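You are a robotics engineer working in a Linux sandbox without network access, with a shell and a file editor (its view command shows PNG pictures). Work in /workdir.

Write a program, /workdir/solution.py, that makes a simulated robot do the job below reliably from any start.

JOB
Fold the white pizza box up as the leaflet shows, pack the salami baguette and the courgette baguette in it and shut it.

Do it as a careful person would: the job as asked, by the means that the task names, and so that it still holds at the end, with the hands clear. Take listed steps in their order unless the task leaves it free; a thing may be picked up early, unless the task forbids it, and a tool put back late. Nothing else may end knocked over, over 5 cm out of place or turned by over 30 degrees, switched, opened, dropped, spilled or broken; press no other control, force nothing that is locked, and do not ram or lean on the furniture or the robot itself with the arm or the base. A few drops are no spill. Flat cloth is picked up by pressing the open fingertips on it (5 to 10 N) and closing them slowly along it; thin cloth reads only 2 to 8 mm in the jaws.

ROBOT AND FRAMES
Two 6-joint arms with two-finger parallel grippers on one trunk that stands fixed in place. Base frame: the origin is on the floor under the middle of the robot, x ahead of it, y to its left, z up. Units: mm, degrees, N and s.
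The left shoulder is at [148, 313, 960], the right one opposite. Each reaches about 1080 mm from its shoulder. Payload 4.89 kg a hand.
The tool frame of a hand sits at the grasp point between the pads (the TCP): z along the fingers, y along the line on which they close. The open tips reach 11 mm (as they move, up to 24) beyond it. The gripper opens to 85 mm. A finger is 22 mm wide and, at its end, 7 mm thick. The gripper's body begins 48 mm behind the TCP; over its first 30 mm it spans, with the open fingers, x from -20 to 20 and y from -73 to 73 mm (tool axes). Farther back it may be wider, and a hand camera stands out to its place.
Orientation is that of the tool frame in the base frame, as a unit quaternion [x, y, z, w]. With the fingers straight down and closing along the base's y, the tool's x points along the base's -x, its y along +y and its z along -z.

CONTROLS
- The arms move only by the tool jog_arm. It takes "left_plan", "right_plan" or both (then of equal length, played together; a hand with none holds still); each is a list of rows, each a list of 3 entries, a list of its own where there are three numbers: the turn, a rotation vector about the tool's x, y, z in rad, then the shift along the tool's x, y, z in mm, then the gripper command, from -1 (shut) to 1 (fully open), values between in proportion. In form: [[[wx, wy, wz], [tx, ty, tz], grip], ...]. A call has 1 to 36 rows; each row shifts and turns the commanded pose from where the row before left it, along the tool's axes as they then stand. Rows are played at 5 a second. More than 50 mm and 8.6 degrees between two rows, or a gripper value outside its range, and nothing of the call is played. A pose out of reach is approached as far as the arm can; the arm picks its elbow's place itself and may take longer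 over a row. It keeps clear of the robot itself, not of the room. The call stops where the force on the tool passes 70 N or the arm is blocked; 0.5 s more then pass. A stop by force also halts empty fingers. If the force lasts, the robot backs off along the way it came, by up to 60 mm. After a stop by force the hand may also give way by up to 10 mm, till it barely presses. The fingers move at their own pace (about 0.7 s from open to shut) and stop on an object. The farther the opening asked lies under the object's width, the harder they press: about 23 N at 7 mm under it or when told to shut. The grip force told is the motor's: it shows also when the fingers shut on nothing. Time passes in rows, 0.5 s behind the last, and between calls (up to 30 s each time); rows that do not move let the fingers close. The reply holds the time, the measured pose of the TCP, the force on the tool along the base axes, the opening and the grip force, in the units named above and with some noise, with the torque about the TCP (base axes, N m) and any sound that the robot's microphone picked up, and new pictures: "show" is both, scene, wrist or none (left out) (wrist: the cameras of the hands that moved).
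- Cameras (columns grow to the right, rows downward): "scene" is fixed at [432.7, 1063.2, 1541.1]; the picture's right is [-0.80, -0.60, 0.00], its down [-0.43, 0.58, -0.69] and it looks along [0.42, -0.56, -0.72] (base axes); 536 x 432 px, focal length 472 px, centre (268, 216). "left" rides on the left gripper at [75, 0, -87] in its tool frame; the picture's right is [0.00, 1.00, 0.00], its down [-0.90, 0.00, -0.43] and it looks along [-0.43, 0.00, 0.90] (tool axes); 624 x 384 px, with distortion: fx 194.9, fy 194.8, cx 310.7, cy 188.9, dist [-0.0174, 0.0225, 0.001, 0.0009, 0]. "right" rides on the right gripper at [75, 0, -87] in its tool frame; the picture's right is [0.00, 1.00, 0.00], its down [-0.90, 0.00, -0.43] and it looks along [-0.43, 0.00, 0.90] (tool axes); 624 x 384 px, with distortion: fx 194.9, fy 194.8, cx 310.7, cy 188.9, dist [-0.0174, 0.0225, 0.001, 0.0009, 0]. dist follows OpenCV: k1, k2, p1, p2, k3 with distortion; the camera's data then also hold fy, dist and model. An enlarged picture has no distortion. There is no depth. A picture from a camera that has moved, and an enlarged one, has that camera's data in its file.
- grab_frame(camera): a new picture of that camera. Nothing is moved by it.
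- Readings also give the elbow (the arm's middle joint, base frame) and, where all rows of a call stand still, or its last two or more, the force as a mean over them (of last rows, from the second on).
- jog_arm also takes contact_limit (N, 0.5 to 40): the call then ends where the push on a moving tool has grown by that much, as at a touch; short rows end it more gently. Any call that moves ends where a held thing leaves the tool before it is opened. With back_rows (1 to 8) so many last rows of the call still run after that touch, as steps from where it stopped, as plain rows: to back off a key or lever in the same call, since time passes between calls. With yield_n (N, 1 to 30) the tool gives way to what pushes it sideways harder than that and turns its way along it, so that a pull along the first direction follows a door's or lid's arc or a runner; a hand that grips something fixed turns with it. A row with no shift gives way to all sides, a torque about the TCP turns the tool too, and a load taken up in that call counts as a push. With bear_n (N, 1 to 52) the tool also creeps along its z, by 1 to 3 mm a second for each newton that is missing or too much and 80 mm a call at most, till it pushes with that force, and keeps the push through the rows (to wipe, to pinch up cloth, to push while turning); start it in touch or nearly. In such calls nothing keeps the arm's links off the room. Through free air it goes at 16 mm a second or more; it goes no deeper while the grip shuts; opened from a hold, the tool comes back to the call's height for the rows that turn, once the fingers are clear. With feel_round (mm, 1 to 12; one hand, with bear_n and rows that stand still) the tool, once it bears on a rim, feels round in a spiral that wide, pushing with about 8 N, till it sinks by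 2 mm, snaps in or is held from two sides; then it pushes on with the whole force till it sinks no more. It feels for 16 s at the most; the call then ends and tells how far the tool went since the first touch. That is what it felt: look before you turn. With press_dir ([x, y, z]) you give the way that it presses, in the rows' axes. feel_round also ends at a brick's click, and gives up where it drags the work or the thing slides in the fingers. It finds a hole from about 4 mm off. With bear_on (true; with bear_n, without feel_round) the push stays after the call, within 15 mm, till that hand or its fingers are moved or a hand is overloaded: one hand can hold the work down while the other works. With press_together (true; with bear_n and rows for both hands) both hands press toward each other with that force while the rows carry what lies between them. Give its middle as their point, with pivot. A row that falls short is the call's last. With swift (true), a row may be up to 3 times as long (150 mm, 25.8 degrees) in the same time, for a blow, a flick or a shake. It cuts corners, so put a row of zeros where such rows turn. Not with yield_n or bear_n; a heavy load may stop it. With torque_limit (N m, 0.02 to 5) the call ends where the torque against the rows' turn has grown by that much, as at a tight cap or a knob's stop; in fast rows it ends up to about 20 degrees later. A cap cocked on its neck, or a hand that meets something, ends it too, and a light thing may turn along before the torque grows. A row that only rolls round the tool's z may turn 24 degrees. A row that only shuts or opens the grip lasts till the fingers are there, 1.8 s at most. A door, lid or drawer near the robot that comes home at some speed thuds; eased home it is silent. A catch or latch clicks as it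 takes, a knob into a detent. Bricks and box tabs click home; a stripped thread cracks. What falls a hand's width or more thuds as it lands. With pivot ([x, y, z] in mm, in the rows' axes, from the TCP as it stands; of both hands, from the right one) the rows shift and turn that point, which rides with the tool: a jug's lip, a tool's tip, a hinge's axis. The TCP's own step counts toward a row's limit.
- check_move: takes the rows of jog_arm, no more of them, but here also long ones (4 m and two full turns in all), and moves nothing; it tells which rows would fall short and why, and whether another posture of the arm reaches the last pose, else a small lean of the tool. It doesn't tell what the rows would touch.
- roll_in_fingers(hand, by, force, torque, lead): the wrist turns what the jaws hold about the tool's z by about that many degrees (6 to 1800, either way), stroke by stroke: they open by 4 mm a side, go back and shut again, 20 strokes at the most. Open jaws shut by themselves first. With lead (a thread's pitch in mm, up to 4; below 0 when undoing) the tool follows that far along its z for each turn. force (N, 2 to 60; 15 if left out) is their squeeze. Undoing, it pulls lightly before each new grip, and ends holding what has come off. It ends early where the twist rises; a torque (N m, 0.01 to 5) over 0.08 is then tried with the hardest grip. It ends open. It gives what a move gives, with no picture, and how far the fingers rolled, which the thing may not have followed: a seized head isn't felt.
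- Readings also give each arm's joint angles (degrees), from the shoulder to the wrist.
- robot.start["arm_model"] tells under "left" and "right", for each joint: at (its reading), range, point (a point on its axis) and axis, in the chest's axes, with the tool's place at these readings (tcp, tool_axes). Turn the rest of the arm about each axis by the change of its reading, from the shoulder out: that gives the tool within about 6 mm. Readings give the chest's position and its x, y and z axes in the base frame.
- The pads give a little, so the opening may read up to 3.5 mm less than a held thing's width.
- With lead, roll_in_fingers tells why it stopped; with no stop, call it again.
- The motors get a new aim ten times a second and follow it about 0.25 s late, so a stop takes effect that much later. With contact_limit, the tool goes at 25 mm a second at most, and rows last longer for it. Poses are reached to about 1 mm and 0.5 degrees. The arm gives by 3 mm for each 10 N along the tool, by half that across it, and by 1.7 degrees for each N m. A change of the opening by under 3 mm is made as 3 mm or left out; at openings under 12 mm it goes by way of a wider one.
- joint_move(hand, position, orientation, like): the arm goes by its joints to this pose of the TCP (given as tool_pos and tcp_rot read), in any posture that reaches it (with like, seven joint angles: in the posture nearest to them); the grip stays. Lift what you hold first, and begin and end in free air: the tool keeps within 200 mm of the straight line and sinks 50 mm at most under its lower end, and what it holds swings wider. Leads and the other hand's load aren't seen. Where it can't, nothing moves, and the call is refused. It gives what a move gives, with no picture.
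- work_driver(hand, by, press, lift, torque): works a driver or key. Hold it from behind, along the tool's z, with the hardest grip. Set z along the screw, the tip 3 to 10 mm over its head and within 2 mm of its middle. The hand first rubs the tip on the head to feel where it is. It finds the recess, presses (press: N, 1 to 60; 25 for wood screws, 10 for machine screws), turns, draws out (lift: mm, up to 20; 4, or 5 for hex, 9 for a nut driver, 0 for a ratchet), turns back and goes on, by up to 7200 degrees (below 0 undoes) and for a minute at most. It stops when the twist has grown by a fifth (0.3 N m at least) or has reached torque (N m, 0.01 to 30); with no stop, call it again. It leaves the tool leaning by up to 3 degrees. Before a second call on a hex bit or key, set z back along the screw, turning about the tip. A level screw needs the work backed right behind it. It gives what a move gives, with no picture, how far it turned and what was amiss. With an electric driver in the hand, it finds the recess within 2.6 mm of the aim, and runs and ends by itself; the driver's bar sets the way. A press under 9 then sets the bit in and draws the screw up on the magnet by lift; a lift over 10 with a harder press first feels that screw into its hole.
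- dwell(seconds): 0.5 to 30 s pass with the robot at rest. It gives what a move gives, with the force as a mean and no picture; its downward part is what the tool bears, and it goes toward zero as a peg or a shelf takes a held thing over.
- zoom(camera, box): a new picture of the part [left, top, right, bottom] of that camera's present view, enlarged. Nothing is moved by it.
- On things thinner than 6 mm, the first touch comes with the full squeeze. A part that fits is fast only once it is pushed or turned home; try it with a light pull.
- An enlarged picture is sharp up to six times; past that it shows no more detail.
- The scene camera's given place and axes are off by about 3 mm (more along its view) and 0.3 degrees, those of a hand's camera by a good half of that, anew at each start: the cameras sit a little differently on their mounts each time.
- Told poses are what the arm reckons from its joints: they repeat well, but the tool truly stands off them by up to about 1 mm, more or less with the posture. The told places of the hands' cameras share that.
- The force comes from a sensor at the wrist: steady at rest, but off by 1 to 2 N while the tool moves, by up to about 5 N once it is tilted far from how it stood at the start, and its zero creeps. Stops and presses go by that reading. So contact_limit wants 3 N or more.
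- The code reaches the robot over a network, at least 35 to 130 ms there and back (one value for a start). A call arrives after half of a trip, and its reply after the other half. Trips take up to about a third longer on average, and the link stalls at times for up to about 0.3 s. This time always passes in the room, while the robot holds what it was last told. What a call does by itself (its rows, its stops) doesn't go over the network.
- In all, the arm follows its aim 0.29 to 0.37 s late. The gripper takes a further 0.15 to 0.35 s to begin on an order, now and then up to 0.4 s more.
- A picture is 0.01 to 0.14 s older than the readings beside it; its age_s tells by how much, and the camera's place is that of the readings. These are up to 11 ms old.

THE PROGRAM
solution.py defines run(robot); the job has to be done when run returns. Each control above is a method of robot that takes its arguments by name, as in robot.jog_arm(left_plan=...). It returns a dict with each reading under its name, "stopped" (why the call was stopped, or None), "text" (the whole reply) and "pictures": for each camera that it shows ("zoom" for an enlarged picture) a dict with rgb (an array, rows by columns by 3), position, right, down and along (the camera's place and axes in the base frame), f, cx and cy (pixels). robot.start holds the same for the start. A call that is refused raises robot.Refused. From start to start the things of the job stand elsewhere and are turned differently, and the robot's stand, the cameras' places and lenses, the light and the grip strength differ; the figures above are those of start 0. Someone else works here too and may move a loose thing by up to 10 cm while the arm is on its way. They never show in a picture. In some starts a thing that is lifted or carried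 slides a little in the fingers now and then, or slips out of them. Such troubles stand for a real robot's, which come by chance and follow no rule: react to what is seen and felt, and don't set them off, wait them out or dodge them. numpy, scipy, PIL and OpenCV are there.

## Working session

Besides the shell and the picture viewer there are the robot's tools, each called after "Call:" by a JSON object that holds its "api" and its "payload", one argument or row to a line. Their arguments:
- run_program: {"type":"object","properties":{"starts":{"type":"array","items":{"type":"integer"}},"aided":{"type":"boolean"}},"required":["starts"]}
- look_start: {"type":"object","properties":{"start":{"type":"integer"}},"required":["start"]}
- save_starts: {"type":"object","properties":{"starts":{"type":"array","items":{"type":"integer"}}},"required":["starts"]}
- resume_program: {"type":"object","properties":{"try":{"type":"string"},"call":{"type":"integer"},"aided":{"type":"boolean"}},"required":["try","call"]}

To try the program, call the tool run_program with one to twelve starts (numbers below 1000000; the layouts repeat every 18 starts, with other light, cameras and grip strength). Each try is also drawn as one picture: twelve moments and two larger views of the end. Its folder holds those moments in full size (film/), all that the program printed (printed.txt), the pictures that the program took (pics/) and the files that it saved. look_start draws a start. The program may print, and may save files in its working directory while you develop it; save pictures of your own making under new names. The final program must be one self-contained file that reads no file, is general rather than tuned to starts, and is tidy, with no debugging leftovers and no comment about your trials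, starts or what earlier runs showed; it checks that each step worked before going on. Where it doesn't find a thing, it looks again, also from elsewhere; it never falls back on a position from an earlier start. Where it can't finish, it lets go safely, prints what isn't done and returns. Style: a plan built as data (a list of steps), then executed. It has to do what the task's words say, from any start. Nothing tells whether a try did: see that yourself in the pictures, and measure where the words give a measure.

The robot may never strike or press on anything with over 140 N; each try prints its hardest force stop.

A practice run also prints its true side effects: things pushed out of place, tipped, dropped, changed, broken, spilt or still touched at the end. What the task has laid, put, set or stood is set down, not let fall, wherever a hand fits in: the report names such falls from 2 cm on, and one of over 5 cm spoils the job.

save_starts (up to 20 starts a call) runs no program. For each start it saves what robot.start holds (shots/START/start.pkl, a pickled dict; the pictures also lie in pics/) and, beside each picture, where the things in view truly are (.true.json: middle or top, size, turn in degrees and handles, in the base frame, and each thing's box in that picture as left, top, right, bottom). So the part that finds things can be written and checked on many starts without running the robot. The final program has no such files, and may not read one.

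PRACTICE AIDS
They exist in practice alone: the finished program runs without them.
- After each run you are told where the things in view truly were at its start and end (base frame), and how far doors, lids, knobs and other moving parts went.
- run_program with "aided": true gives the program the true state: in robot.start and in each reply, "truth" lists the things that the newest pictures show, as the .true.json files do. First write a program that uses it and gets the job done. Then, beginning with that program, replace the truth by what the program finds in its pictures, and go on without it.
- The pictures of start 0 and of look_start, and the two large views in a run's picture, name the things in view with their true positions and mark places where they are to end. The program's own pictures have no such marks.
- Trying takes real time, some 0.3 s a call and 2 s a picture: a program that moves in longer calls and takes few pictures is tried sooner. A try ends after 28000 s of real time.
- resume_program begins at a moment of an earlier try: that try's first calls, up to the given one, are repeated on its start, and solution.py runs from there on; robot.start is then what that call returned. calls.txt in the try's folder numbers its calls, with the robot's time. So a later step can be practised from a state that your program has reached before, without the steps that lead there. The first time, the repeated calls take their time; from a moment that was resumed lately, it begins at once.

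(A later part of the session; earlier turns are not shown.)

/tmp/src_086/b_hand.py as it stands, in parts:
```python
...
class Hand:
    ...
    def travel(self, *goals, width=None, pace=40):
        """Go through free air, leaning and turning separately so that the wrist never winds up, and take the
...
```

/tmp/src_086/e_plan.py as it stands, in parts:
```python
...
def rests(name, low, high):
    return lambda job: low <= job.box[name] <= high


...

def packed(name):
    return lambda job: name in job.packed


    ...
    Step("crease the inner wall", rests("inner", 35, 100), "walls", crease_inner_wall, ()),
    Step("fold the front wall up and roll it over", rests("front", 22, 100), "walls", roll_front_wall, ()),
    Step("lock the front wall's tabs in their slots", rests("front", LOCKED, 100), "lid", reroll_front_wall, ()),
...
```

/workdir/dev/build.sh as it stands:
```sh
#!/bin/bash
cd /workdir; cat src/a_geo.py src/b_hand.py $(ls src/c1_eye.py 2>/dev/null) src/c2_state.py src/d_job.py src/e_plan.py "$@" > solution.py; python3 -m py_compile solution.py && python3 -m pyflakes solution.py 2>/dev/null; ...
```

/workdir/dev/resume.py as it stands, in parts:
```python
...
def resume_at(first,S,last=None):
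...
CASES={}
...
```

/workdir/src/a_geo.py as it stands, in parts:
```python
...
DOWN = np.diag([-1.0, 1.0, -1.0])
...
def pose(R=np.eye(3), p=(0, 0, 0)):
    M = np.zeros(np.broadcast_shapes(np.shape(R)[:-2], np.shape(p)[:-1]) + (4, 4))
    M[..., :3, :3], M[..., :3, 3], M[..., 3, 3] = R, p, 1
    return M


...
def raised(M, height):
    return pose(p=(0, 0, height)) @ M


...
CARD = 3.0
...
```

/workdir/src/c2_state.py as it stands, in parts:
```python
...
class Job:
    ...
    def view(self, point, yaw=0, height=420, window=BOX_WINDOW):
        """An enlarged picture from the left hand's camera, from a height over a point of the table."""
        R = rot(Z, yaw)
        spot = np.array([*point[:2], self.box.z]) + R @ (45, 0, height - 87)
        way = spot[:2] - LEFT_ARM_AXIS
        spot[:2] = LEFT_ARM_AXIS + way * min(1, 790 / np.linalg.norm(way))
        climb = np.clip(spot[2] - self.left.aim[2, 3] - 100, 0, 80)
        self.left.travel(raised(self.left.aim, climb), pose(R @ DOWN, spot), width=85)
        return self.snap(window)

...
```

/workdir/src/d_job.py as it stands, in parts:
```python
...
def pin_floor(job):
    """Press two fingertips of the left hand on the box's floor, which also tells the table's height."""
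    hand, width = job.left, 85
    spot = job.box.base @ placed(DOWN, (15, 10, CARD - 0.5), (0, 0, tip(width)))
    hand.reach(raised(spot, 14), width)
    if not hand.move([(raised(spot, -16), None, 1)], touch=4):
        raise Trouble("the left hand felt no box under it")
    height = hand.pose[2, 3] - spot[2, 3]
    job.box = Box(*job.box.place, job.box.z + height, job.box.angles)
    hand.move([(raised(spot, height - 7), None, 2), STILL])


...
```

Call:
{"api": "run_program", "payload": {
  "starts": [987651,418207,856042,7205]
}}

```text
start 987651: the program ran to its end; ended at 571 s after 230 calls; force stops 0; side effects: none; picture: runs/093_start987651/film.png
truly, at the start (base frame, mm): white pizza box middle [799.0, 465.0, 741.0], turned -9.0 degrees; salami baguette middle [809.0, 173.0, 763.0], turned 95.0 degrees; white pizza box inside top [799.0, 466.0, 743.0], turned -9.0 degrees; courgette baguette middle [717.0, 172.0, 763.0], turned 87.0 degrees; white pizza box left side middle [685.0, 483.0, 741.0], turned to 0.0 degrees (shut 90.0, open 0.0); white pizza box left front ear middle [666.0, 362.0, 741.0], turned to -0.0 degrees (shut 90.0, open 0.0); white pizza box left back ear middle [704.0, 602.0, 741.0], turned to 0.0 degrees (shut 90.0, open 0.0)
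truly, at the end (base frame, mm): white pizza box middle [684.0, 460.0, 742.0], turned 18.0 degrees; salami baguette middle [809.0, 173.0, 763.0], turned 95.0 degrees; white pizza box inside top [683.0, 462.0, 743.0], turned 18.0 degrees; courgette baguette middle [717.0, 172.0, 763.0], turned 87.0 degrees; white pizza box inner wall middle [720.0, 349.0, 803.0], turned to 66.3 degrees (shut 90.0, open 0.0); white pizza box right front ear middle [773.0, 391.0, 766.0], turned to 88.6 degrees (shut 90.0, open 0.0); white pizza box wall top middle [724.0, 337.0, 781.0], turned to 10.6 degrees (shut 90.0, open 0.0); white pizza box front wall middle [719.0, 354.0, 760.0], turned to 49.9 degrees (shut 90.0, open 0.0); white pizza box right side middle [771.0, 489.0, 766.0], turned to 88.1 degrees (shut 90.0, open 0.0); white pizza box left front ear middle [653.0, 351.0, 766.0], turned to 88.7 degrees (shut 90.0, open 0.0); white pizza box left side middle [596.0, 431.0, 766.0], turned to 88.6 degrees (shut 90.0, open 0.0); white pizza box right back ear middle [717.0, 569.0, 766.0], turned to 90.0 degrees (shut 90.0, open 0.0); serving board middle [764.0, 172.0, 746.0], turned 90.0 degrees; white pizza box left back ear middle [593.0, 529.0, 766.0], turned to 89.6 degrees (shut 90.0, open 0.0); white pizza box back wall middle [646.0, 575.0, 741.0], turned to -0.0 degrees (shut 90.0, open 0.0); red plug middle [756.0, -58.0, 747.0], turned -81.0 degrees
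truly, parts that move: white pizza box left side turns from 90 (shut) to 0 (open) degrees: 0 at the start, 0 to 147.6 on the way, 88.6 at the end; white pizza box left front ear turns from 90 (shut) to 0 (open) degrees: -0 at the start, -27.8 to 151.6 on the way, 88.7 at the end; white pizza box left back ear turns from 90 (shut) to 0 (open) degrees: 0 at the start, -27.8 to 151.3 on the way, 89.6 at the end; white pizza box back wall turns from 90 (shut) to 0 (open) degrees: -0 at the start, -1.7 to 2.2 on the way, -0 at the end; white pizza box lid turns from 90 (shut) to 0 (open) degrees: 0 at the start, -1 to 0.2 on the way, 0.2 at the end; white pizza box right back ear turns from 90 (shut) to 0 (open) degrees: 0 at the start, -27.2 to 152.3 on the way, 90 at the end; white pizza box left lid wing turns from 90 (shut) to 0 (open) degrees: 0 at the start, 0 to 1.4 on the way, 1.3 at the end; white pizza box right side turns from 90 (shut) to 0 (open) degrees: 0 at the start, 0 to 147.1 on the way, 88.1 at the end
Trying to fold the front wall up and roll it over: the left hand holds no rolled wall: the fingers stand at 23.7 mm.
Trying to lock the front wall's tabs in their slots: the left hand fell short of its goal.
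Stopped: the left hand fell short of its goal. Not done: lock the front wall's tabs in their slots; raise the back wall and the lid; fold the near win

start 418207: the program ran to its end; ended at 564 s after 225 calls; force stops 0; side effects: none; picture: runs/093_start418207/film.png
truly, at the start (base frame, mm): white pizza box middle [853.0, 483.0, 741.0], turned -3.0 degrees; salami baguette middle [819.0, 124.0, 763.0], turned 58.0 degrees; white pizza box inside top [853.0, 485.0, 743.0], turned -3.0 degrees; courgette baguette middle [746.0, 179.0, 763.0], turned 50.0 degrees; red plug middle [756.0, -58.0, 747.0], turned -81.0 degrees; white pizza box left side middle [738.0, 490.0, 741.0], turned to 0.0 degrees (shut 90.0, open 0.0); yellow plug middle [758.0, -198.0, 747.0], turned -81.0 degrees; white pizza box left back ear middle [744.0, 610.0, 741.0], turned to 0.0 degrees (shut 90.0, open 0.0); white pizza box left front ear middle [731.0, 368.0, 741.0], turned to -0.0 degrees (shut 90.0, open 0.0); serving board middle [783.0, 151.0, 746.0], turned 53.0 degrees
truly, at the end (base frame, mm): white pizza box middle [676.0, 460.0, 742.0], turned 18.0 degrees; salami baguette middle [819.0, 124.0, 763.0], turned 58.0 degrees; white pizza box inside top [676.0, 462.0, 743.0], turned 18.0 degrees; courgette baguette middle [746.0, 179.0, 763.0], turned 50.0 degrees; white pizza box inner wall middle [717.0, 334.0, 803.0], turned to 52.1 degrees (shut 90.0, open 0.0); white pizza box right front ear middle [766.0, 391.0, 767.0], turned to 89.8 degrees (shut 90.0, open 0.0); white pizza box wall top middle [717.0, 333.0, 777.0], turned to 1.4 degrees (shut 90.0, open 0.0); white pizza box front wall middle [711.0, 352.0, 758.0], turned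 to 43.9 degrees (shut 90.0, open 0.0); white pizza box right side middle [765.0, 488.0, 766.0], turned to 86.2 degrees (shut 90.0, open 0.0); white pizza box left front ear middle [645.0, 352.0, 766.0], turned to 89.8 degrees (shut 90.0, open 0.0); serving board middle [783.0, 151.0, 746.0], turned 53.0 degrees; white pizza box left side middle [588.0, 432.0, 766.0], turned to 88.4 degrees (shut 90.0, open 0.0); white pizza box right back ear middle [711.0, 569.0, 767.0], turned to 90.2 degrees (shut 90.0, open 0.0); white pizza box left back ear middle [586.0, 529.0, 766.0], turned to 90.5 degrees (shut 90.0, open 0.0); white pizza box back wall middle [640.0, 575.0, 742.0], turned to -0.0 degrees (shut 90.0, open 0.0); red plug middle [756.0, -58.0, 747.0], turned -81.0 degrees
truly, parts that move: white pizza box left side turns from 90 (shut) to 0 (open) degrees: 0 at the start, 0 to 147.3 on the way, 88.4 at the end; white pizza box left back ear turns from 90 (shut) to 0 (open) degrees: 0 at the start, -27.8 to 152.2 on the way, 90.5 at the end; white pizza box left front ear turns from 90 (shut) to 0 (open) degrees: -0 at the start, -27.3 to 151.2 on the way, 89.8 at the end; white pizza box back wall turns from 90 (shut) to 0 (open) degrees: -0 at the start, -1.8 to 2.3 on the way, -0 at the end; white pizza box left lid wing turns from 90 (shut) to 0 (open) degrees: 0 at the start, 0 to 1.4 on the way, 1.3 at the end; white pizza box lid turns from 90 (shut) to 0 (open) degrees: 0 at the start, -1.4 to 0.2 on the way, 0.1 at the end; white pizza box right back ear turns from 90 (shut) to 0 (open) degrees: 0 at the start, -27.6 to 151.7 on the way, 90.2 at the end; white pizza box right side turns from 90 (shut) to 0 (open) degrees: 0 at the start, 0 to 147.3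 on the way, 86.2 at the end
Trying to fold the front wall up and roll it over: the right hand fell short of its goal.
Trying to lock the front wall's tabs in their slots: the left hand fell short of its goal.
Stopped: the left hand fell short of its goal. Not done: lock the front wall's tabs in their slots; raise the back wall and the lid; fold the near win

start 856042: the program ran to its end; ended at 1092 s after 468 calls; force stops 0; side effects: none; picture: runs/093_start856042/film.png
truly, at the start (base frame, mm): white pizza box middle [784.0, 493.0, 741.0], turned -9.0 degrees; salami baguette middle [734.0, 135.0, 763.0], turned -18.0 degrees; white pizza box inside top [785.0, 495.0, 743.0], turned -9.0 degrees; courgette baguette middle [771.0, 220.0, 763.0], turned -26.0 degrees; white pizza box left side middle [670.0, 511.0, 741.0], turned to 0.0 degrees (shut 90.0, open 0.0); white pizza box left front ear middle [651.0, 390.0, 741.0], turned to -0.0 degrees (shut 90.0, open 0.0); white pizza box left back ear middle [689.0, 630.0, 741.0], turned to 0.0 degrees (shut 90.0, open 0.0); serving board middle [752.0, 177.0, 746.0], turned -23.0 degrees; red plug middle [756.0, -58.0, 747.0], turned -81.0 degrees
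truly, at the end (base frame, mm): white pizza box middle [707.0, 453.0, 741.0], turned 16.0 degrees; salami baguette middle [746.0, 466.0, 754.0], turned -74.0 degrees; white pizza box inside top [707.0, 455.0, 743.0], turned 16.0 degrees; white pizza box lid middle [705.0, 460.0, 786.0], turned to 94.5 degrees (shut 90.0, open 0.0); white pizza box wall top middle [732.0, 363.0, 789.0], turned to 93.0 degrees (shut 90.0, open 0.0); white pizza box right lid wing middle [788.0, 481.0, 767.0], turned to 95.9 degrees (shut 90.0, open 0.0); white pizza box right side middle [795.0, 478.0, 766.0], turned to 89.6 degrees (shut 90.0, open 0.0); white pizza box right back ear middle [744.0, 561.0, 766.0], turned to 89.4 degrees (shut 90.0, open 0.0); white pizza box right front ear middle [793.0, 380.0, 766.0], turned to 89.6 degrees (shut 90.0, open 0.0); white pizza box inner wall middle [731.0, 367.0, 766.0], turned to 86.1 degrees (shut 90.0, open 0.0); white pizza box lid flap middle [730.0, 371.0, 763.0], turned to 85.2 degrees (shut 90.0, open 0.0); white pizza box back wall middle [681.0, 547.0, 766.0], turned to 87.5 degrees (shut 90.0, open 0.0); white pizza box front wall middle [733.0, 360.0, 766.0], turned to 89.4 degrees (shut 90.0, open 0.0); white pizza box left lid wing middle [624.0, 435.0, 767.0], turned to 96.4 degrees (shut 90.0, open 0.0); white pizza box left side middle [619.0, 429.0, 766.0], turned to 90.1 degrees (shut 90.0, open 0.0); white pizza box left front ear middle [673.0, 347.0, 765.0], turned to 89.6 degrees (shut 90.0, open 0.0)
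truly, parts that move: white pizza box left side turns from 90 (shut) to 0 (open) degrees: 0 at the start, 0 to 147.7 on the way, 90.1 at the end; white pizza box left front ear turns from 90 (shut) to 0 (open) degrees: -0 at the start, -27.8 to 151.8 on the way, 89.6 at the end; white pizza box left back ear turns from 90 (shut) to 0 (open) degrees: 0 at the start, -27.8 to 151.9 on the way, 90.2 at the end; white pizza box back wall turns from 90 (shut) to 0 (open) degrees: -0 at the start, -1.1 to 90.5 on the way, 87.5 at the end; white pizza box right back ear turns from 90 (shut) to 0 (open) degrees: 0 at the start, -27.8 to 151.9 on the way, 89.4 at the end; white pizza box right side turns from 90 (shut) to 0 (open) degrees: 0 at the start, 0 to 147.3 on the way, 89.6 at the end; white pizza box lid turns from 90 (shut) to 0 (open) degrees: 0 at the start, -1.3 to 94.5 on the way, 94.5 at the end; white pizza box front wall turns from 90 (shut) to 0 (open) degrees: -0 at the start, -0.4 to 90.6 on the way, 89.4 at the end
The box is folded, packed and shut.

start 7205: the program ran to its end; ended at 566 s after 224 calls; force stops 0; side effects: none; picture: runs/093_start7205/film.png
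truly, at the start (base frame, mm): white pizza box middle [738.0, 521.0, 741.0], turned -17.0 degrees; salami baguette middle [792.0, 232.0, 763.0], turned 171.0 degrees; white pizza box inside top [738.0, 523.0, 743.0], turned -17.0 degrees; courgette baguette middle [770.0, 142.0, 763.0], turned 163.0 degrees; white pizza box left front ear middle [592.0, 438.0, 741.0], turned to -0.0 degrees (shut 90.0, open 0.0); white pizza box left side middle [627.0, 555.0, 741.0], turned to 0.0 degrees (shut 90.0, open 0.0); red plug middle [756.0, -58.0, 747.0], turned -81.0 degrees; serving board middle [781.0, 188.0, 746.0], turned 166.0 degrees; white pizza box front wall middle [703.0, 406.0, 741.0], turned to -0.0 degrees (shut 90.0, open 0.0); white pizza box wall top middle [695.0, 380.0, 741.0], turned to -0.0 degrees (shut 90.0, open 0.0); white pizza box inner wall middle [687.0, 354.0, 741.0], turned to 0.0 degrees (shut 90.0, open 0.0); white pizza box left back ear middle [662.0, 670.0, 741.0], turned to 0.0 degrees (shut 90.0, open 0.0); yellow plug middle [758.0, -198.0, 747.0], turned -81.0 degrees
truly, at the end (base frame, mm): white pizza box middle [686.0, 460.0, 742.0], turned 18.0 degrees; salami baguette middle [792.0, 232.0, 763.0], turned 171.0 degrees; white pizza box inside top [685.0, 461.0, 743.0], turned 18.0 degrees; courgette baguette middle [770.0, 142.0, 763.0], turned 163.0 degrees; white pizza box inner wall middle [727.0, 336.0, 805.0], turned to 50.7 degrees (shut 90.0, open 0.0); white pizza box right front ear middle [775.0, 391.0, 767.0], turned to 90.3 degrees (shut 90.0, open 0.0); white pizza box wall top middle [727.0, 334.0, 779.0], turned to 1.5 degrees (shut 90.0, open 0.0); white pizza box front wall middle [721.0, 352.0, 759.0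], turned to 46.5 degrees (shut 90.0, open 0.0); white pizza box right side middle [774.0, 489.0, 766.0], turned to 87.5 degrees (shut 90.0, open 0.0); white pizza box left front ear middle [655.0, 351.0, 766.0], turned to 90.0 degrees (shut 90.0, open 0.0); serving board middle [781.0, 188.0, 746.0], turned 166.0 degrees; white pizza box left side middle [598.0, 431.0, 766.0], turned to 88.2 degrees (shut 90.0, open 0.0); white pizza box right back ear middle [719.0, 568.0, 767.0], turned to 90.5 degrees (shut 90.0, open 0.0); white pizza box left back ear middle [595.0, 528.0, 766.0], turned to 90.3 degrees (shut 90.0, open 0.0); leaflet middle [1082.0, 462.0, 873.0], turned -106.0 degrees; white pizza box back wall middle [648.0, 574.0, 742.0], turned to -0.0 degrees (shut 90.0, open 0.0)
truly, parts that move: white pizza box left front ear turns from 90 (shut) to 0 (open) degrees: -0 at the start, -26.5 to 151.7 on the way, 90 at the end; white pizza box left side turns from 90 (shut) to 0 (open) degrees: 0 at the start, 0 to 147.1 on the way, 88.2 at the end; white pizza box front wall turns from 90 (shut) to 0 (open) degrees: -0 at the start, -1.9 to 85.9 on the way, 46.5 at the end; white pizza box wall top turns from 90 (shut) to 0 (open) degrees: -0 at the start, -0.3 to 14.2 on the way, 1.5 at the end; white pizza box inner wall turns from 90 (shut) to 0 (open) degrees: 0 at the start, -0.4 to 91.3 on the way, 50.7 at the end; white pizza box left back ear turns from 90 (shut) to 0 (open) degrees: 0 at the start, -27 to 152 on the way, 90.3 at the end; white pizza box back wall turns from 90 (shut) to 0 (open) degrees: -0 at the start, -2.7 to 2.3 on the way, -0 at the end; white pizza box right side turns from 90 (shut) to 0 (open) degrees: 0 at the start, 0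 to 146.9 on the way, 87.5 at the end
Trying to fold the front wall up and roll it over: the right hand fell short of its goal.
Trying to lock the front wall's tabs in their slots: the left hand fell short of its goal.
Stopped: the left hand fell short of its goal. Not done: lock the front wall's tabs in their slots; raise the back wall and the lid; fold the near win
```

```bash
cd /workdir; for s in 987651 418207 7205; do echo == $s; tail -14 runs/093_start$s/log.txt | cut -c1-260; done; echo; grep -n "press\|rolled" runs/093_start856042/log.txt | head -5 | cut -c1-200; tail -22 runs/093_start418207/calls.txt | cut -c1-200
```

```text
== 987651
   [180] STOP stopped in row 18 (left hand): the force on the tool changed by as muc
   [185] press 85.5 [8.21, 9.69, 7.22] [-8.73, -15.74, 21.63] [569.8, 477.0, 826.6]
   [191] holds left rolled wall 23.7
Trying to fold the front wall up and roll it over: the left hand holds no rolled wall: the fingers stand at 23.7 mm.
[202] t=509 (638.0 482.4 -37.2) L0.61  front=59 top=9 inner=55
   [207] holds left side 2.9
[214] t=538 (683.6 460.3 18.2) L0.75  front=12 top=35 inner=79
   [218] holds right side wall 2.9
   [219] left hand out of reach, approached as far as the arm can row 9 (row 9: joint 3 at its end (1 is at the shoulder); short by 6.0 mm and 1.0 degrees)
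Trying to lock the front wall's tabs in their slots: the left hand fell short of its goal.
   [222] left hand out of reach, approached as far as the arm can row 1 (row 1: joint 3 at its end (1 is at the shoulder); short by 8.0 mm and 0.0 degrees)
   [227] left hand out of reach, approached as far as the arm can row 1 (row 1: joint 3 at its end (1 is at the shoulder); short by 12.0 mm and 0.0 degrees)
Stopped: the left hand fell short of its goal. Not done: lock the front wall's tabs in their slots; raise the back wall and the lid; fold the near wing; fold the far wing; fold the flap; press the far wing square; press the near wing square; pack the salami ba
   [230] left hand out of reach, approached as far as the arm can row 1 (row 1: joint 3 at its end (1 is at the shoulder); short by 8.0 mm and 0.0 degrees)
== 418207
   [168] holds left card 3.6
[177] t=453 (655.4 529.6 -29.1) L0.68  near=87 nfe=92 nbe=89 far=86 ffe=93 fbe=89 inner=46
   [180] STOP stopped in row 18 (left hand): the force on the tool changed by as muc
Trying to fold the front wall up and roll it over: the right hand fell short of its goal.
[194] t=493 (693.2 563.2 -38.2) L0.62  front=50 top=5 inner=54
   [202] holds left side 2.9
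[209] t=530 (675.8 459.9 17.8) L0.61  front=44 inner=52
   [213] holds right side wall 2.9
   [214] left hand out of reach, approached as far as the arm can row 9 (row 9: joint 3 at its end (1 is at the shoulder); short by 26.0 mm and 5.0 degrees)
Trying to lock the front wall's tabs in their slots: the left hand fell short of its goal.
   [217] left hand out of reach, approached as far as the arm can row 1 (row 1: joint 3 at its end (1 is at the shoulder); short by 8.0 mm and 0.0 degrees)
   [222] left hand out of reach, approached as far as the arm can row 1 (row 1: joint 3 at its end (1 is at the shoulder); short by 20.0 mm and 0.0 degrees)
Stopped: the left hand fell short of its goal. Not done: lock the front wall's tabs in their slots; raise the back wall and the lid; fold the near wing; fold the far wing; fold the flap; press the far wing square; press the near wing square; pack the salami ba
   [225] left hand out of reach, approached as far as the arm can row 1 (row 1: joint 3 at its end (1 is at the shoulder); short by 8.0 mm and 0.0 degrees)
== 7205
   [166] holds left card 3.3
[175] t=451 (666.1 528.4 -30.4) L0.75  near=86 nfe=92 nbe=88 far=87 ffe=92 fbe=89 inner=46
   [178] STOP stopped in row 18 (left hand): the force on the tool changed by as muc
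Trying to fold the front wall up and roll it over: the right hand fell short of its goal.
[192] t=492 (715.9 541.8 -49.3) L0.68  front=52 inner=53
   [200] holds left side 3.0
[208] t=531 (686.4 459.6 18.0) L0.66  front=45 top=5 inner=49
   [212] holds right side wall 3.0
   [213] left hand out of reach, approached as far as the arm can row 9 (row 9: joint 3 at its end (1 is at the shoulder); short by 32.0 mm and 6.0 degrees)
Trying to lock the front wall's tabs in their slots: the left hand fell short of its goal.
   [216] left hand out of reach, approached as far as the arm can row 1 (row 1: joint 3 at its end (1 is at the shoulder); short by 8.0 mm and 0.0 degrees)
   [221] left hand out of reach, approached as far as the arm can row 1 (row 1: joint 3 at its end (1 is at the shoulder); short by 25.0 mm and 0.0 degrees)
Stopped: the left hand fell short of its goal. Not done: lock the front wall's tabs in their slots; raise the back wall and the lid; fold the near wing; fold the far wing; fold the flap; press the far wing square; press the near wing square; pack the salami ba
   [224] left hand out of reach, approached as far as the arm can row 1 (row 1: joint 3 at its end (1 is at the shoulder); short by 8.0 mm and 0.0 degrees)

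25:   [183] press 86.1 [7.37, 8.12, 9.8] [-9.63, -14.47, 19.94] [569.8, 478.5, 826.4]
27:   [193] holds left rolled wall 10.9
28:   [198] press 9.9 [-1.56, 1.25, 5.23] [0.21, 0.35, -1.47] [616.1, 431.7, 816.4]
29:   [200] press 9.2 [-0.65, 1.17, 3.81] [0.4, 0.5, 9.61] [616.6, 432.1, 811.0]
30:   [201] left-the-tool press_tabs_home lock_front_wall row 1 (left hand):  [1.4, 2.0, 0.0]
204 522.4 s jog_arm
205 523.5 s dwell
206 525.0 s jog_arm
207 529.0 s jog_arm
208 530.1 s dwell
209 530.2 s zoom
210 537.8 s jog_arm
211 539.3 s jog_arm
212 541.4 s jog_arm
213 542.5 s dwell
214 545.2 s jog_arm
215 547.1 s jog_arm
216 548.2 s dwell
217 549.1 s jog_arm
218 551.5 s jog_arm
219 552.6 s dwell
220 554.3 s jog_arm
221 559.0 s jog_arm
222 560.4 s jog_arm
223 561.9 s jog_arm
224 563.0 s dwell
225 563.9 s jog_arm
```

View /workdir/runs/093_start418207/film.png

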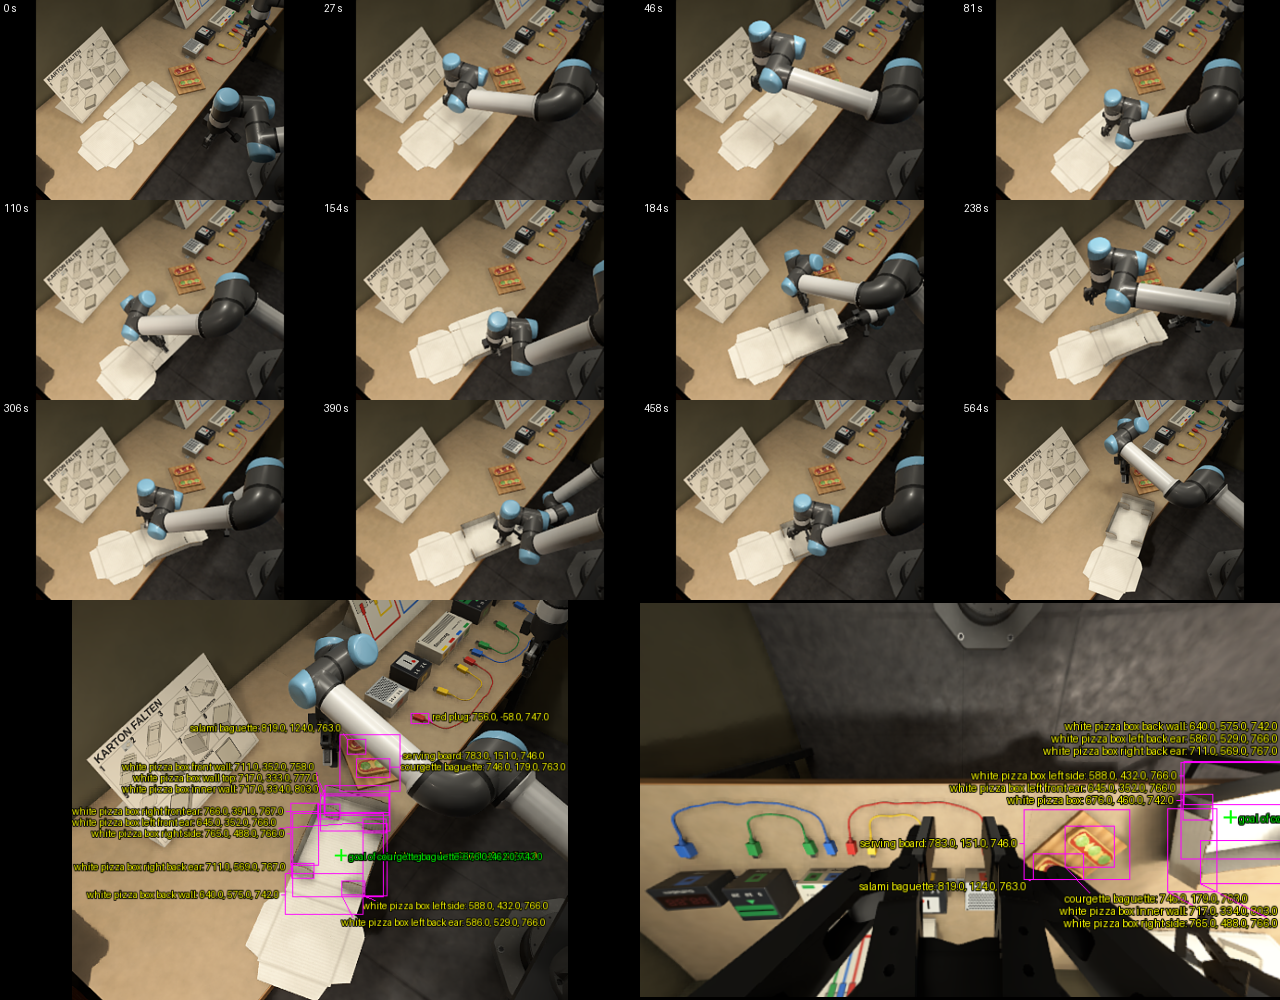

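```bash
cd /workdir; python3 - <<'E'
p='src/d_job.py'; s=open(p).read()
s=s.replace("(15, 10, CARD - 0.5)","(0, 38, CARD - 0.5)")
open(p,'w').write(s)
p='src/c2_state.py'; s=open(p).read()
s=s.replace('''        climb = np.clip(spot[2] - self.left.aim[2, 3] - 100, 0, 80)
        self.left.travel(raised(self.left.aim, climb), pose(R @ DOWN, spot), width=85)
''','''        climb = min(spot[2] - self.left.aim[2, 3] - 100, 80)
        if climb > 0:
            with suppress(Trouble):  # a stretched arm has to come in first
                self.left.travel(raised(self.left.aim, climb), width=85)
        self.left.travel(pose(R @ DOWN, spot), width=85)
''')
open(p,'w').write(s)
p='src/e_plan.py'; s=open(p).read()
s=s.replace('''def packed(name):''','''def rolled_over(job):
    return job.box["front"] > 22 and job.box["top"] + job.box["inner"] > 90


def packed(name):''')
s=s.replace('rests("front", 22, 100), "walls"','rolled_over, "walls"')
open(p,'w').write(s)
E
(python3 dev/state.py 093_start418207 177; python3 dev/state.py 093_start418207 194; python3 dev/state.py 093_start7205 192; python3 dev/state.py 093_start987651 202) > /tmp/s.py
grep -E "^(177|194) " runs/093_start418207/calls.txt; grep -E "^192 " runs/093_start7205/calls.txt; grep -E "^202 " runs/093_start987651/calls.txt
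cat > /tmp/t.py <<'E'
CASES[453]=lambda: resume_at('roll it over',S418207_177,'lock the front')
CASES[493.4]=lambda: resume_at('roll it over',S418207_194,'lock the front')
CASES[491.9]=lambda: resume_at('roll it over',S7205_192,'lock the front')
CASES[509]=lambda: resume_at('roll it over',S987651_202,'lock the front')
E
dev/build.sh dev/shim.py dev/resume.py /tmp/s.py /tmp/t.py
```

```text
177 453.1 s zoom
194 493.3 s zoom
192 492.2 s zoom
202 509.0 s zoom
```

Call:
{"api": "resume_program", "payload": {
  "try": "093_start418207",
  "call": 177,
  "aided": true
}}

```text
start 418207: the program ran to its end; ended at 558 s after 56 calls; force stops 0; side effects: none; picture: runs/094_start418207/film.png
truly, at the start (base frame, mm): white pizza box middle [853.0, 483.0, 741.0], turned -3.0 degrees; salami baguette middle [819.0, 124.0, 763.0], turned 58.0 degrees; white pizza box inside top [853.0, 485.0, 743.0], turned -3.0 degrees; courgette baguette middle [746.0, 179.0, 763.0], turned 50.0 degrees; red plug middle [756.0, -58.0, 747.0], turned -81.0 degrees; white pizza box left side middle [738.0, 490.0, 741.0], turned to 0.0 degrees (shut 90.0, open 0.0); yellow plug middle [758.0, -198.0, 747.0], turned -81.0 degrees; white pizza box left back ear middle [744.0, 610.0, 741.0], turned to 0.0 degrees (shut 90.0, open 0.0); white pizza box left front ear middle [731.0, 368.0, 741.0], turned to -0.0 degrees (shut 90.0, open 0.0); serving board middle [783.0, 151.0, 746.0], turned 53.0 degrees
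truly, at the end (base frame, mm): white pizza box middle [707.0, 497.0, 742.0], turned -29.0 degrees; salami baguette middle [819.0, 124.0, 763.0], turned 58.0 degrees; white pizza box inside top [708.0, 499.0, 743.0], turned -29.0 degrees; courgette baguette middle [746.0, 179.0, 763.0], turned 50.0 degrees; white pizza box right back ear middle [809.0, 547.0, 766.0], turned to 90.3 degrees (shut 90.0, open 0.0); white pizza box left back ear middle [696.0, 610.0, 766.0], turned to 90.5 degrees (shut 90.0, open 0.0); white pizza box back wall middle [766.0, 603.0, 742.0], turned to -0.0 degrees (shut 90.0, open 0.0); white pizza box right side middle [787.0, 452.0, 766.0], turned to 89.8 degrees (shut 90.0, open 0.0); white pizza box lid middle [823.0, 703.0, 741.0], turned to 0.0 degrees (shut 90.0, open 0.0); white pizza box right lid wing middle [917.0, 654.0, 742.0], turned to 0.1 degrees (shut 90.0, open 0.0); white pizza box left side middle [627.0, 542.0, 766.0], turned to 89.8 degrees (shut 90.0, open 0.0); white pizza box wall top middle [661.0, 416.0, 789.0], turned to 93.1 degrees (shut 90.0, open 0.0); white pizza box left lid wing middle [732.0, 758.0, 742.0], turned to 1.3 degrees (shut 90.0, open 0.0); red plug middle [756.0, -58.0, 747.0], turned -81.0 degrees; white pizza box right front ear middle [715.0, 385.0, 766.0], turned to 89.6 degrees (shut 90.0, open 0.0); white pizza box inner wall middle [663.0, 419.0, 766.0], turned to 86.1 degrees (shut 90.0, open 0.0)
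truly, parts that move: white pizza box left side turns from 90 (shut) to 0 (open) degrees: 0 at the start, 0 to 147.3 on the way, 89.8 at the end; white pizza box left back ear turns from 90 (shut) to 0 (open) degrees: 0 at the start, -27.8 to 152.2 on the way, 90.5 at the end; white pizza box left front ear turns from 90 (shut) to 0 (open) degrees: -0 at the start, -27.3 to 151.2 on the way, 89.6 at the end; white pizza box back wall turns from 90 (shut) to 0 (open) degrees: -0 at the start, -1.1 to 2.3 on the way, -0 at the end; white pizza box left lid wing turns from 90 (shut) to 0 (open) degrees: 0 at the start, 0 to 1.4 on the way, 1.3 at the end; white pizza box lid turns from 90 (shut) to 0 (open) degrees: 0 at the start, -0.2 to 0.2 on the way, 0 at the end; white pizza box right back ear turns from 90 (shut) to 0 (open) degrees: 0 at the start, -27.6 to 151.7 on the way, 90.3 at the end; white pizza box right side turns from 90 (shut) to 0 (open) degrees: 0 at the start, 0 to 147.3 on the way, 89.8 at the end
The box is folded, packed and shut.
```

```bash
cd /workdir; cut -c1-170 runs/094*/log.txt
```

```text
[3] t=455 (655.4 529.8 -29.1) L0.70 err -1.6 -0.2 0.3 near=87 nfe=92 nbe=90 far=86 ffe=92 fbe=90 inner=45/0
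   [6] STOP stopped in row 18 (left hand): the force on the tool changed by as muc
   [11] press 85.7 [-2.06, 0.14, 15.0] [-2.92, -1.94, 6.16] [566.7, 482.8, 814.6]
   [19] holds left rolled wall 11.6
   [24] press 10.4 [-1.74, 1.5, 4.34] [-1.62, -1.78, 2.59] [612.5, 431.4, 816.4]
   [26] press 10.1 [-1.19, 1.05, 3.19] [-1.19, -0.99, 13.4] [613.0, 432.3, 811.9]
   [27] left-the-tool press_tabs_home lock_front_wall row 3 (left hand):  [-0.8, -0.8, 4.3]
   [28] left-the-tool press_tabs_home lock_front_wall row 1 (left hand):  [-0.9, -0.3, 4.2]
   [30] press 10.4 [-0.08, -0.79, -0.62] [0.05, -0.03, 17.91] [612.5, 432.1, 810.9]
   [32] press 10.1 [-1.85, -1.56, -0.63] [0.55, 0.53, 21.33] [612.5, 432.2, 809.7]
   [33] heard click, click
   [34] press 9.7 [-1.82, -1.7, -0.64] [0.12, -0.23, 24.66] [612.7, 432.4, 809.2]
   [36] press 9.7 [-1.66, -1.56, -0.6] [-0.17, -0.47, 28.86] [612.7, 432.5, 809.0]
   [38] press 9.7 [-1.81, -1.38, -0.66] [0.18, 0.16, 31.51] [612.8, 432.7, 808.0]
   [40] press 9.7 [-1.54, -0.72, -0.64] [-0.26, -0.4, 34.98] [612.9, 432.8, 807.5]
   [42] press 9.7 [-1.4, -0.66, -0.65] [-0.84, -1.19, 38.38] [612.9, 432.7, 807.3]
   [44] press 9.7 [-0.99, -0.42, -0.61] [-1.28, -1.89, 43.01] [612.8, 432.7, 807.2]
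   [45] press 9.7 [-0.97, -0.42, -0.63] [-1.25, -1.79, 42.98] [612.9, 432.7, 807.2]
[56] t=558 (705.6 497.2 -29.4) L0.60 err -1.4 0.2 0.0 front=90 top=90/93 inner=90/86
The box is folded, packed and shut.
```

Call:
{"api": "resume_program", "payload": {
  "try": "093_start418207",
  "call": 194,
  "aided": true
}}

```text
start 418207: the program ran to its end; ended at 632 s after 72 calls; force stops 0; side effects: none; picture: runs/095_start418207/film.png
truly, at the start (base frame, mm): white pizza box middle [853.0, 483.0, 741.0], turned -3.0 degrees; salami baguette middle [819.0, 124.0, 763.0], turned 58.0 degrees; white pizza box inside top [853.0, 485.0, 743.0], turned -3.0 degrees; courgette baguette middle [746.0, 179.0, 763.0], turned 50.0 degrees; red plug middle [756.0, -58.0, 747.0], turned -81.0 degrees; white pizza box left side middle [738.0, 490.0, 741.0], turned to 0.0 degrees (shut 90.0, open 0.0); yellow plug middle [758.0, -198.0, 747.0], turned -81.0 degrees; white pizza box left back ear middle [744.0, 610.0, 741.0], turned to 0.0 degrees (shut 90.0, open 0.0); white pizza box left front ear middle [731.0, 368.0, 741.0], turned to -0.0 degrees (shut 90.0, open 0.0); serving board middle [783.0, 151.0, 746.0], turned 53.0 degrees
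truly, at the end (base frame, mm): white pizza box middle [707.0, 497.0, 742.0], turned -30.0 degrees; salami baguette middle [819.0, 124.0, 763.0], turned 58.0 degrees; white pizza box inside top [708.0, 498.0, 743.0], turned -30.0 degrees; courgette baguette middle [746.0, 179.0, 763.0], turned 50.0 degrees; white pizza box right back ear middle [809.0, 546.0, 766.0], turned to 90.2 degrees (shut 90.0, open 0.0); white pizza box left back ear middle [697.0, 609.0, 766.0], turned to 90.4 degrees (shut 90.0, open 0.0); white pizza box back wall middle [767.0, 602.0, 742.0], turned to -0.0 degrees (shut 90.0, open 0.0); white pizza box right side middle [787.0, 451.0, 766.0], turned to 89.8 degrees (shut 90.0, open 0.0); white pizza box lid middle [824.0, 702.0, 741.0], turned to 0.0 degrees (shut 90.0, open 0.0); white pizza box right lid wing middle [917.0, 653.0, 742.0], turned to 0.1 degrees (shut 90.0, open 0.0); white pizza box left side middle [627.0, 542.0, 766.0], turned to 89.8 degrees (shut 90.0, open 0.0); white pizza box wall top middle [661.0, 415.0, 789.0], turned to 93.2 degrees (shut 90.0, open 0.0); white pizza box left lid wing middle [733.0, 757.0, 742.0], turned to 1.3 degrees (shut 90.0, open 0.0); red plug middle [756.0, -58.0, 747.0], turned -81.0 degrees; white pizza box right front ear middle [715.0, 385.0, 766.0], turned to 89.6 degrees (shut 90.0, open 0.0); white pizza box inner wall middle [663.0, 419.0, 766.0], turned to 86.0 degrees (shut 90.0, open 0.0)
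truly, parts that move: white pizza box left side turns from 90 (shut) to 0 (open) degrees: 0 at the start, 0 to 89.8 on the way, 89.8 at the end; white pizza box left back ear turns from 90 (shut) to 0 (open) degrees: 0 at the start, 0 to 90.6 on the way, 90.4 at the end; white pizza box left front ear turns from 90 (shut) to 0 (open) degrees: -0 at the start, -0 to 90.1 on the way, 89.6 at the end; white pizza box right back ear turns from 90 (shut) to 0 (open) degrees: 90.3 at the start, 90.2 to 90.3 on the way, 90.2 at the end; white pizza box right side turns from 90 (shut) to 0 (open) degrees: 86.2 at the start, 86.2 to 89.8 on the way, 89.8 at the end; white pizza box back wall turns from 90 (shut) to 0 (open) degrees: -0.1 at the start, -1.8 to 0 on the way, -0 at the end; white pizza box right front ear turns from 90 (shut) to 0 (open) degrees: 89.9 at the start, 89.3 to 90.1 on the way, 89.6 at the end; white pizza box lid turns from 90 (shut) to 0 (open) degrees: 0.1 at the start, -1.4 to 0.2 on the way, 0 at the end
The box is folded, packed and shut.
```

Call:
{"api": "resume_program", "payload": {
  "try": "093_start987651",
  "call": 202,
  "aided": true
}}

```text
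start 987651: the program ran to its end; ended at 640 s after 68 calls; force stops 0; side effects: none; picture: runs/096_start987651/film.png
truly, at the start (base frame, mm): white pizza box middle [799.0, 465.0, 741.0], turned -9.0 degrees; salami baguette middle [809.0, 173.0, 763.0], turned 95.0 degrees; white pizza box inside top [799.0, 466.0, 743.0], turned -9.0 degrees; courgette baguette middle [717.0, 172.0, 763.0], turned 87.0 degrees; white pizza box left side middle [685.0, 483.0, 741.0], turned to 0.0 degrees (shut 90.0, open 0.0); white pizza box left front ear middle [666.0, 362.0, 741.0], turned to -0.0 degrees (shut 90.0, open 0.0); white pizza box left back ear middle [704.0, 602.0, 741.0], turned to 0.0 degrees (shut 90.0, open 0.0)
truly, at the end (base frame, mm): white pizza box middle [713.0, 498.0, 742.0], turned -30.0 degrees; salami baguette middle [809.0, 173.0, 763.0], turned 95.0 degrees; white pizza box inside top [714.0, 499.0, 743.0], turned -30.0 degrees; courgette baguette middle [717.0, 172.0, 763.0], turned 87.0 degrees; white pizza box right back ear middle [815.0, 547.0, 766.0], turned to 89.9 degrees (shut 90.0, open 0.0); white pizza box left back ear middle [703.0, 611.0, 766.0], turned to 89.5 degrees (shut 90.0, open 0.0); white pizza box back wall middle [773.0, 603.0, 742.0], turned to -0.0 degrees (shut 90.0, open 0.0); white pizza box right side middle [792.0, 452.0, 766.0], turned to 89.8 degrees (shut 90.0, open 0.0); white pizza box lid middle [830.0, 703.0, 742.0], turned to 0.0 degrees (shut 90.0, open 0.0); white pizza box right lid wing middle [924.0, 653.0, 742.0], turned to 0.1 degrees (shut 90.0, open 0.0); white pizza box left side middle [633.0, 543.0, 766.0], turned to 89.8 degrees (shut 90.0, open 0.0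); white pizza box wall top middle [666.0, 417.0, 789.0], turned to 93.4 degrees (shut 90.0, open 0.0); leaflet middle [1102.0, 643.0, 873.0], turned -75.0 degrees; white pizza box left lid wing middle [740.0, 758.0, 742.0], turned to 1.2 degrees (shut 90.0, open 0.0); red plug middle [756.0, -58.0, 747.0], turned -81.0 degrees; white pizza box right front ear middle [721.0, 386.0, 766.0], turned to 89.6 degrees (shut 90.0, open 0.0)
truly, parts that move: white pizza box left side turns from 90 (shut) to 0 (open) degrees: 0 at the start, 0 to 147.6 on the way, 89.8 at the end; white pizza box left front ear turns from 90 (shut) to 0 (open) degrees: -0 at the start, -27.8 to 151.6 on the way, 89.6 at the end; white pizza box left back ear turns from 90 (shut) to 0 (open) degrees: 0 at the start, -27.8 to 151.3 on the way, 89.5 at the end; white pizza box back wall turns from 90 (shut) to 0 (open) degrees: -0 at the start, -1.7 to 2.2 on the way, -0 at the end; white pizza box lid turns from 90 (shut) to 0 (open) degrees: 0 at the start, -1 to 0.2 on the way, 0 at the end; white pizza box right back ear turns from 90 (shut) to 0 (open) degrees: 0 at the start, -27.2 to 152.3 on the way, 89.9 at the end; white pizza box left lid wing turns from 90 (shut) to 0 (open) degrees: 0 at the start, 0 to 1.4 on the way, 1.2 at the end; white pizza box right side turns from 90 (shut) to 0 (open) degrees: 0 at the start, 0 to 147.1 on the way, 89.8 at the end
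The box is folded, packed and shut.
```

```bash
cd /workdir; for r in 095 096; do grep -v "press 9\|press 10\|left-the-tool" runs/$r*/log.txt | cut -c1-170; done
```

```text
[3] t=496 (693.3 563.0 -38.2) L0.62 err -1.7 0.0 -0.0 front=50 top=5/2 inner=54/57
   [11] holds left side 2.9
[19] t=529 (657.2 524.8 -30.2) L0.62 err -1.8 -0.2 -0.3 front=45 inner=51
   [22] STOP stopped in row 18 (left hand): the force on the tool changed by as muc
   [27] press 85.7 [-1.68, 0.46, 14.82] [-1.05, -1.96, 5.9] [567.7, 479.8, 813.0]
   [36] holds left rolled wall 10.8
   [48] heard click, click
[72] t=632 (705.9 496.4 -29.6) L0.59 err -1.1 -0.6 -0.1 front=90 top=90/93 inner=90/86
The box is folded, packed and shut.
[3] t=511 (638.3 482.2 -37.2) L0.61 err 0.3 0.2 0.3 front=58/0 top=9/0 inner=56/66
   [8] holds left side 2.9
[16] t=538 (663.2 524.8 -29.9) L0.70 err 0.2 0.8 0.0 front=60/50 top=8/11 inner=54/66
   [19] STOP stopped in row 17 (left hand): the force on the tool changed by as muc
   [24] press 85.5 [-0.17, 0.99, 14.85] [0.44, 0.68, 2.85] [573.5, 479.4, 813.5]
   [32] holds left rolled wall 12.3
   [45] heard click, click
[68] t=640 (712.9 497.9 -29.5) L0.69 err -0.1 -0.1 0.4 front=90 top=90/93 inner=90/86
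The box is folded, packed and shut.
```

```bash
cd /workdir; sed -i 's/job.box\["top"\] + job.box\["inner"\] > 90/job.box["top"] + job.box["inner"] > 85/' src/e_plan.py; dev/build.sh dev/shim.py
```

```text
(no output)
```

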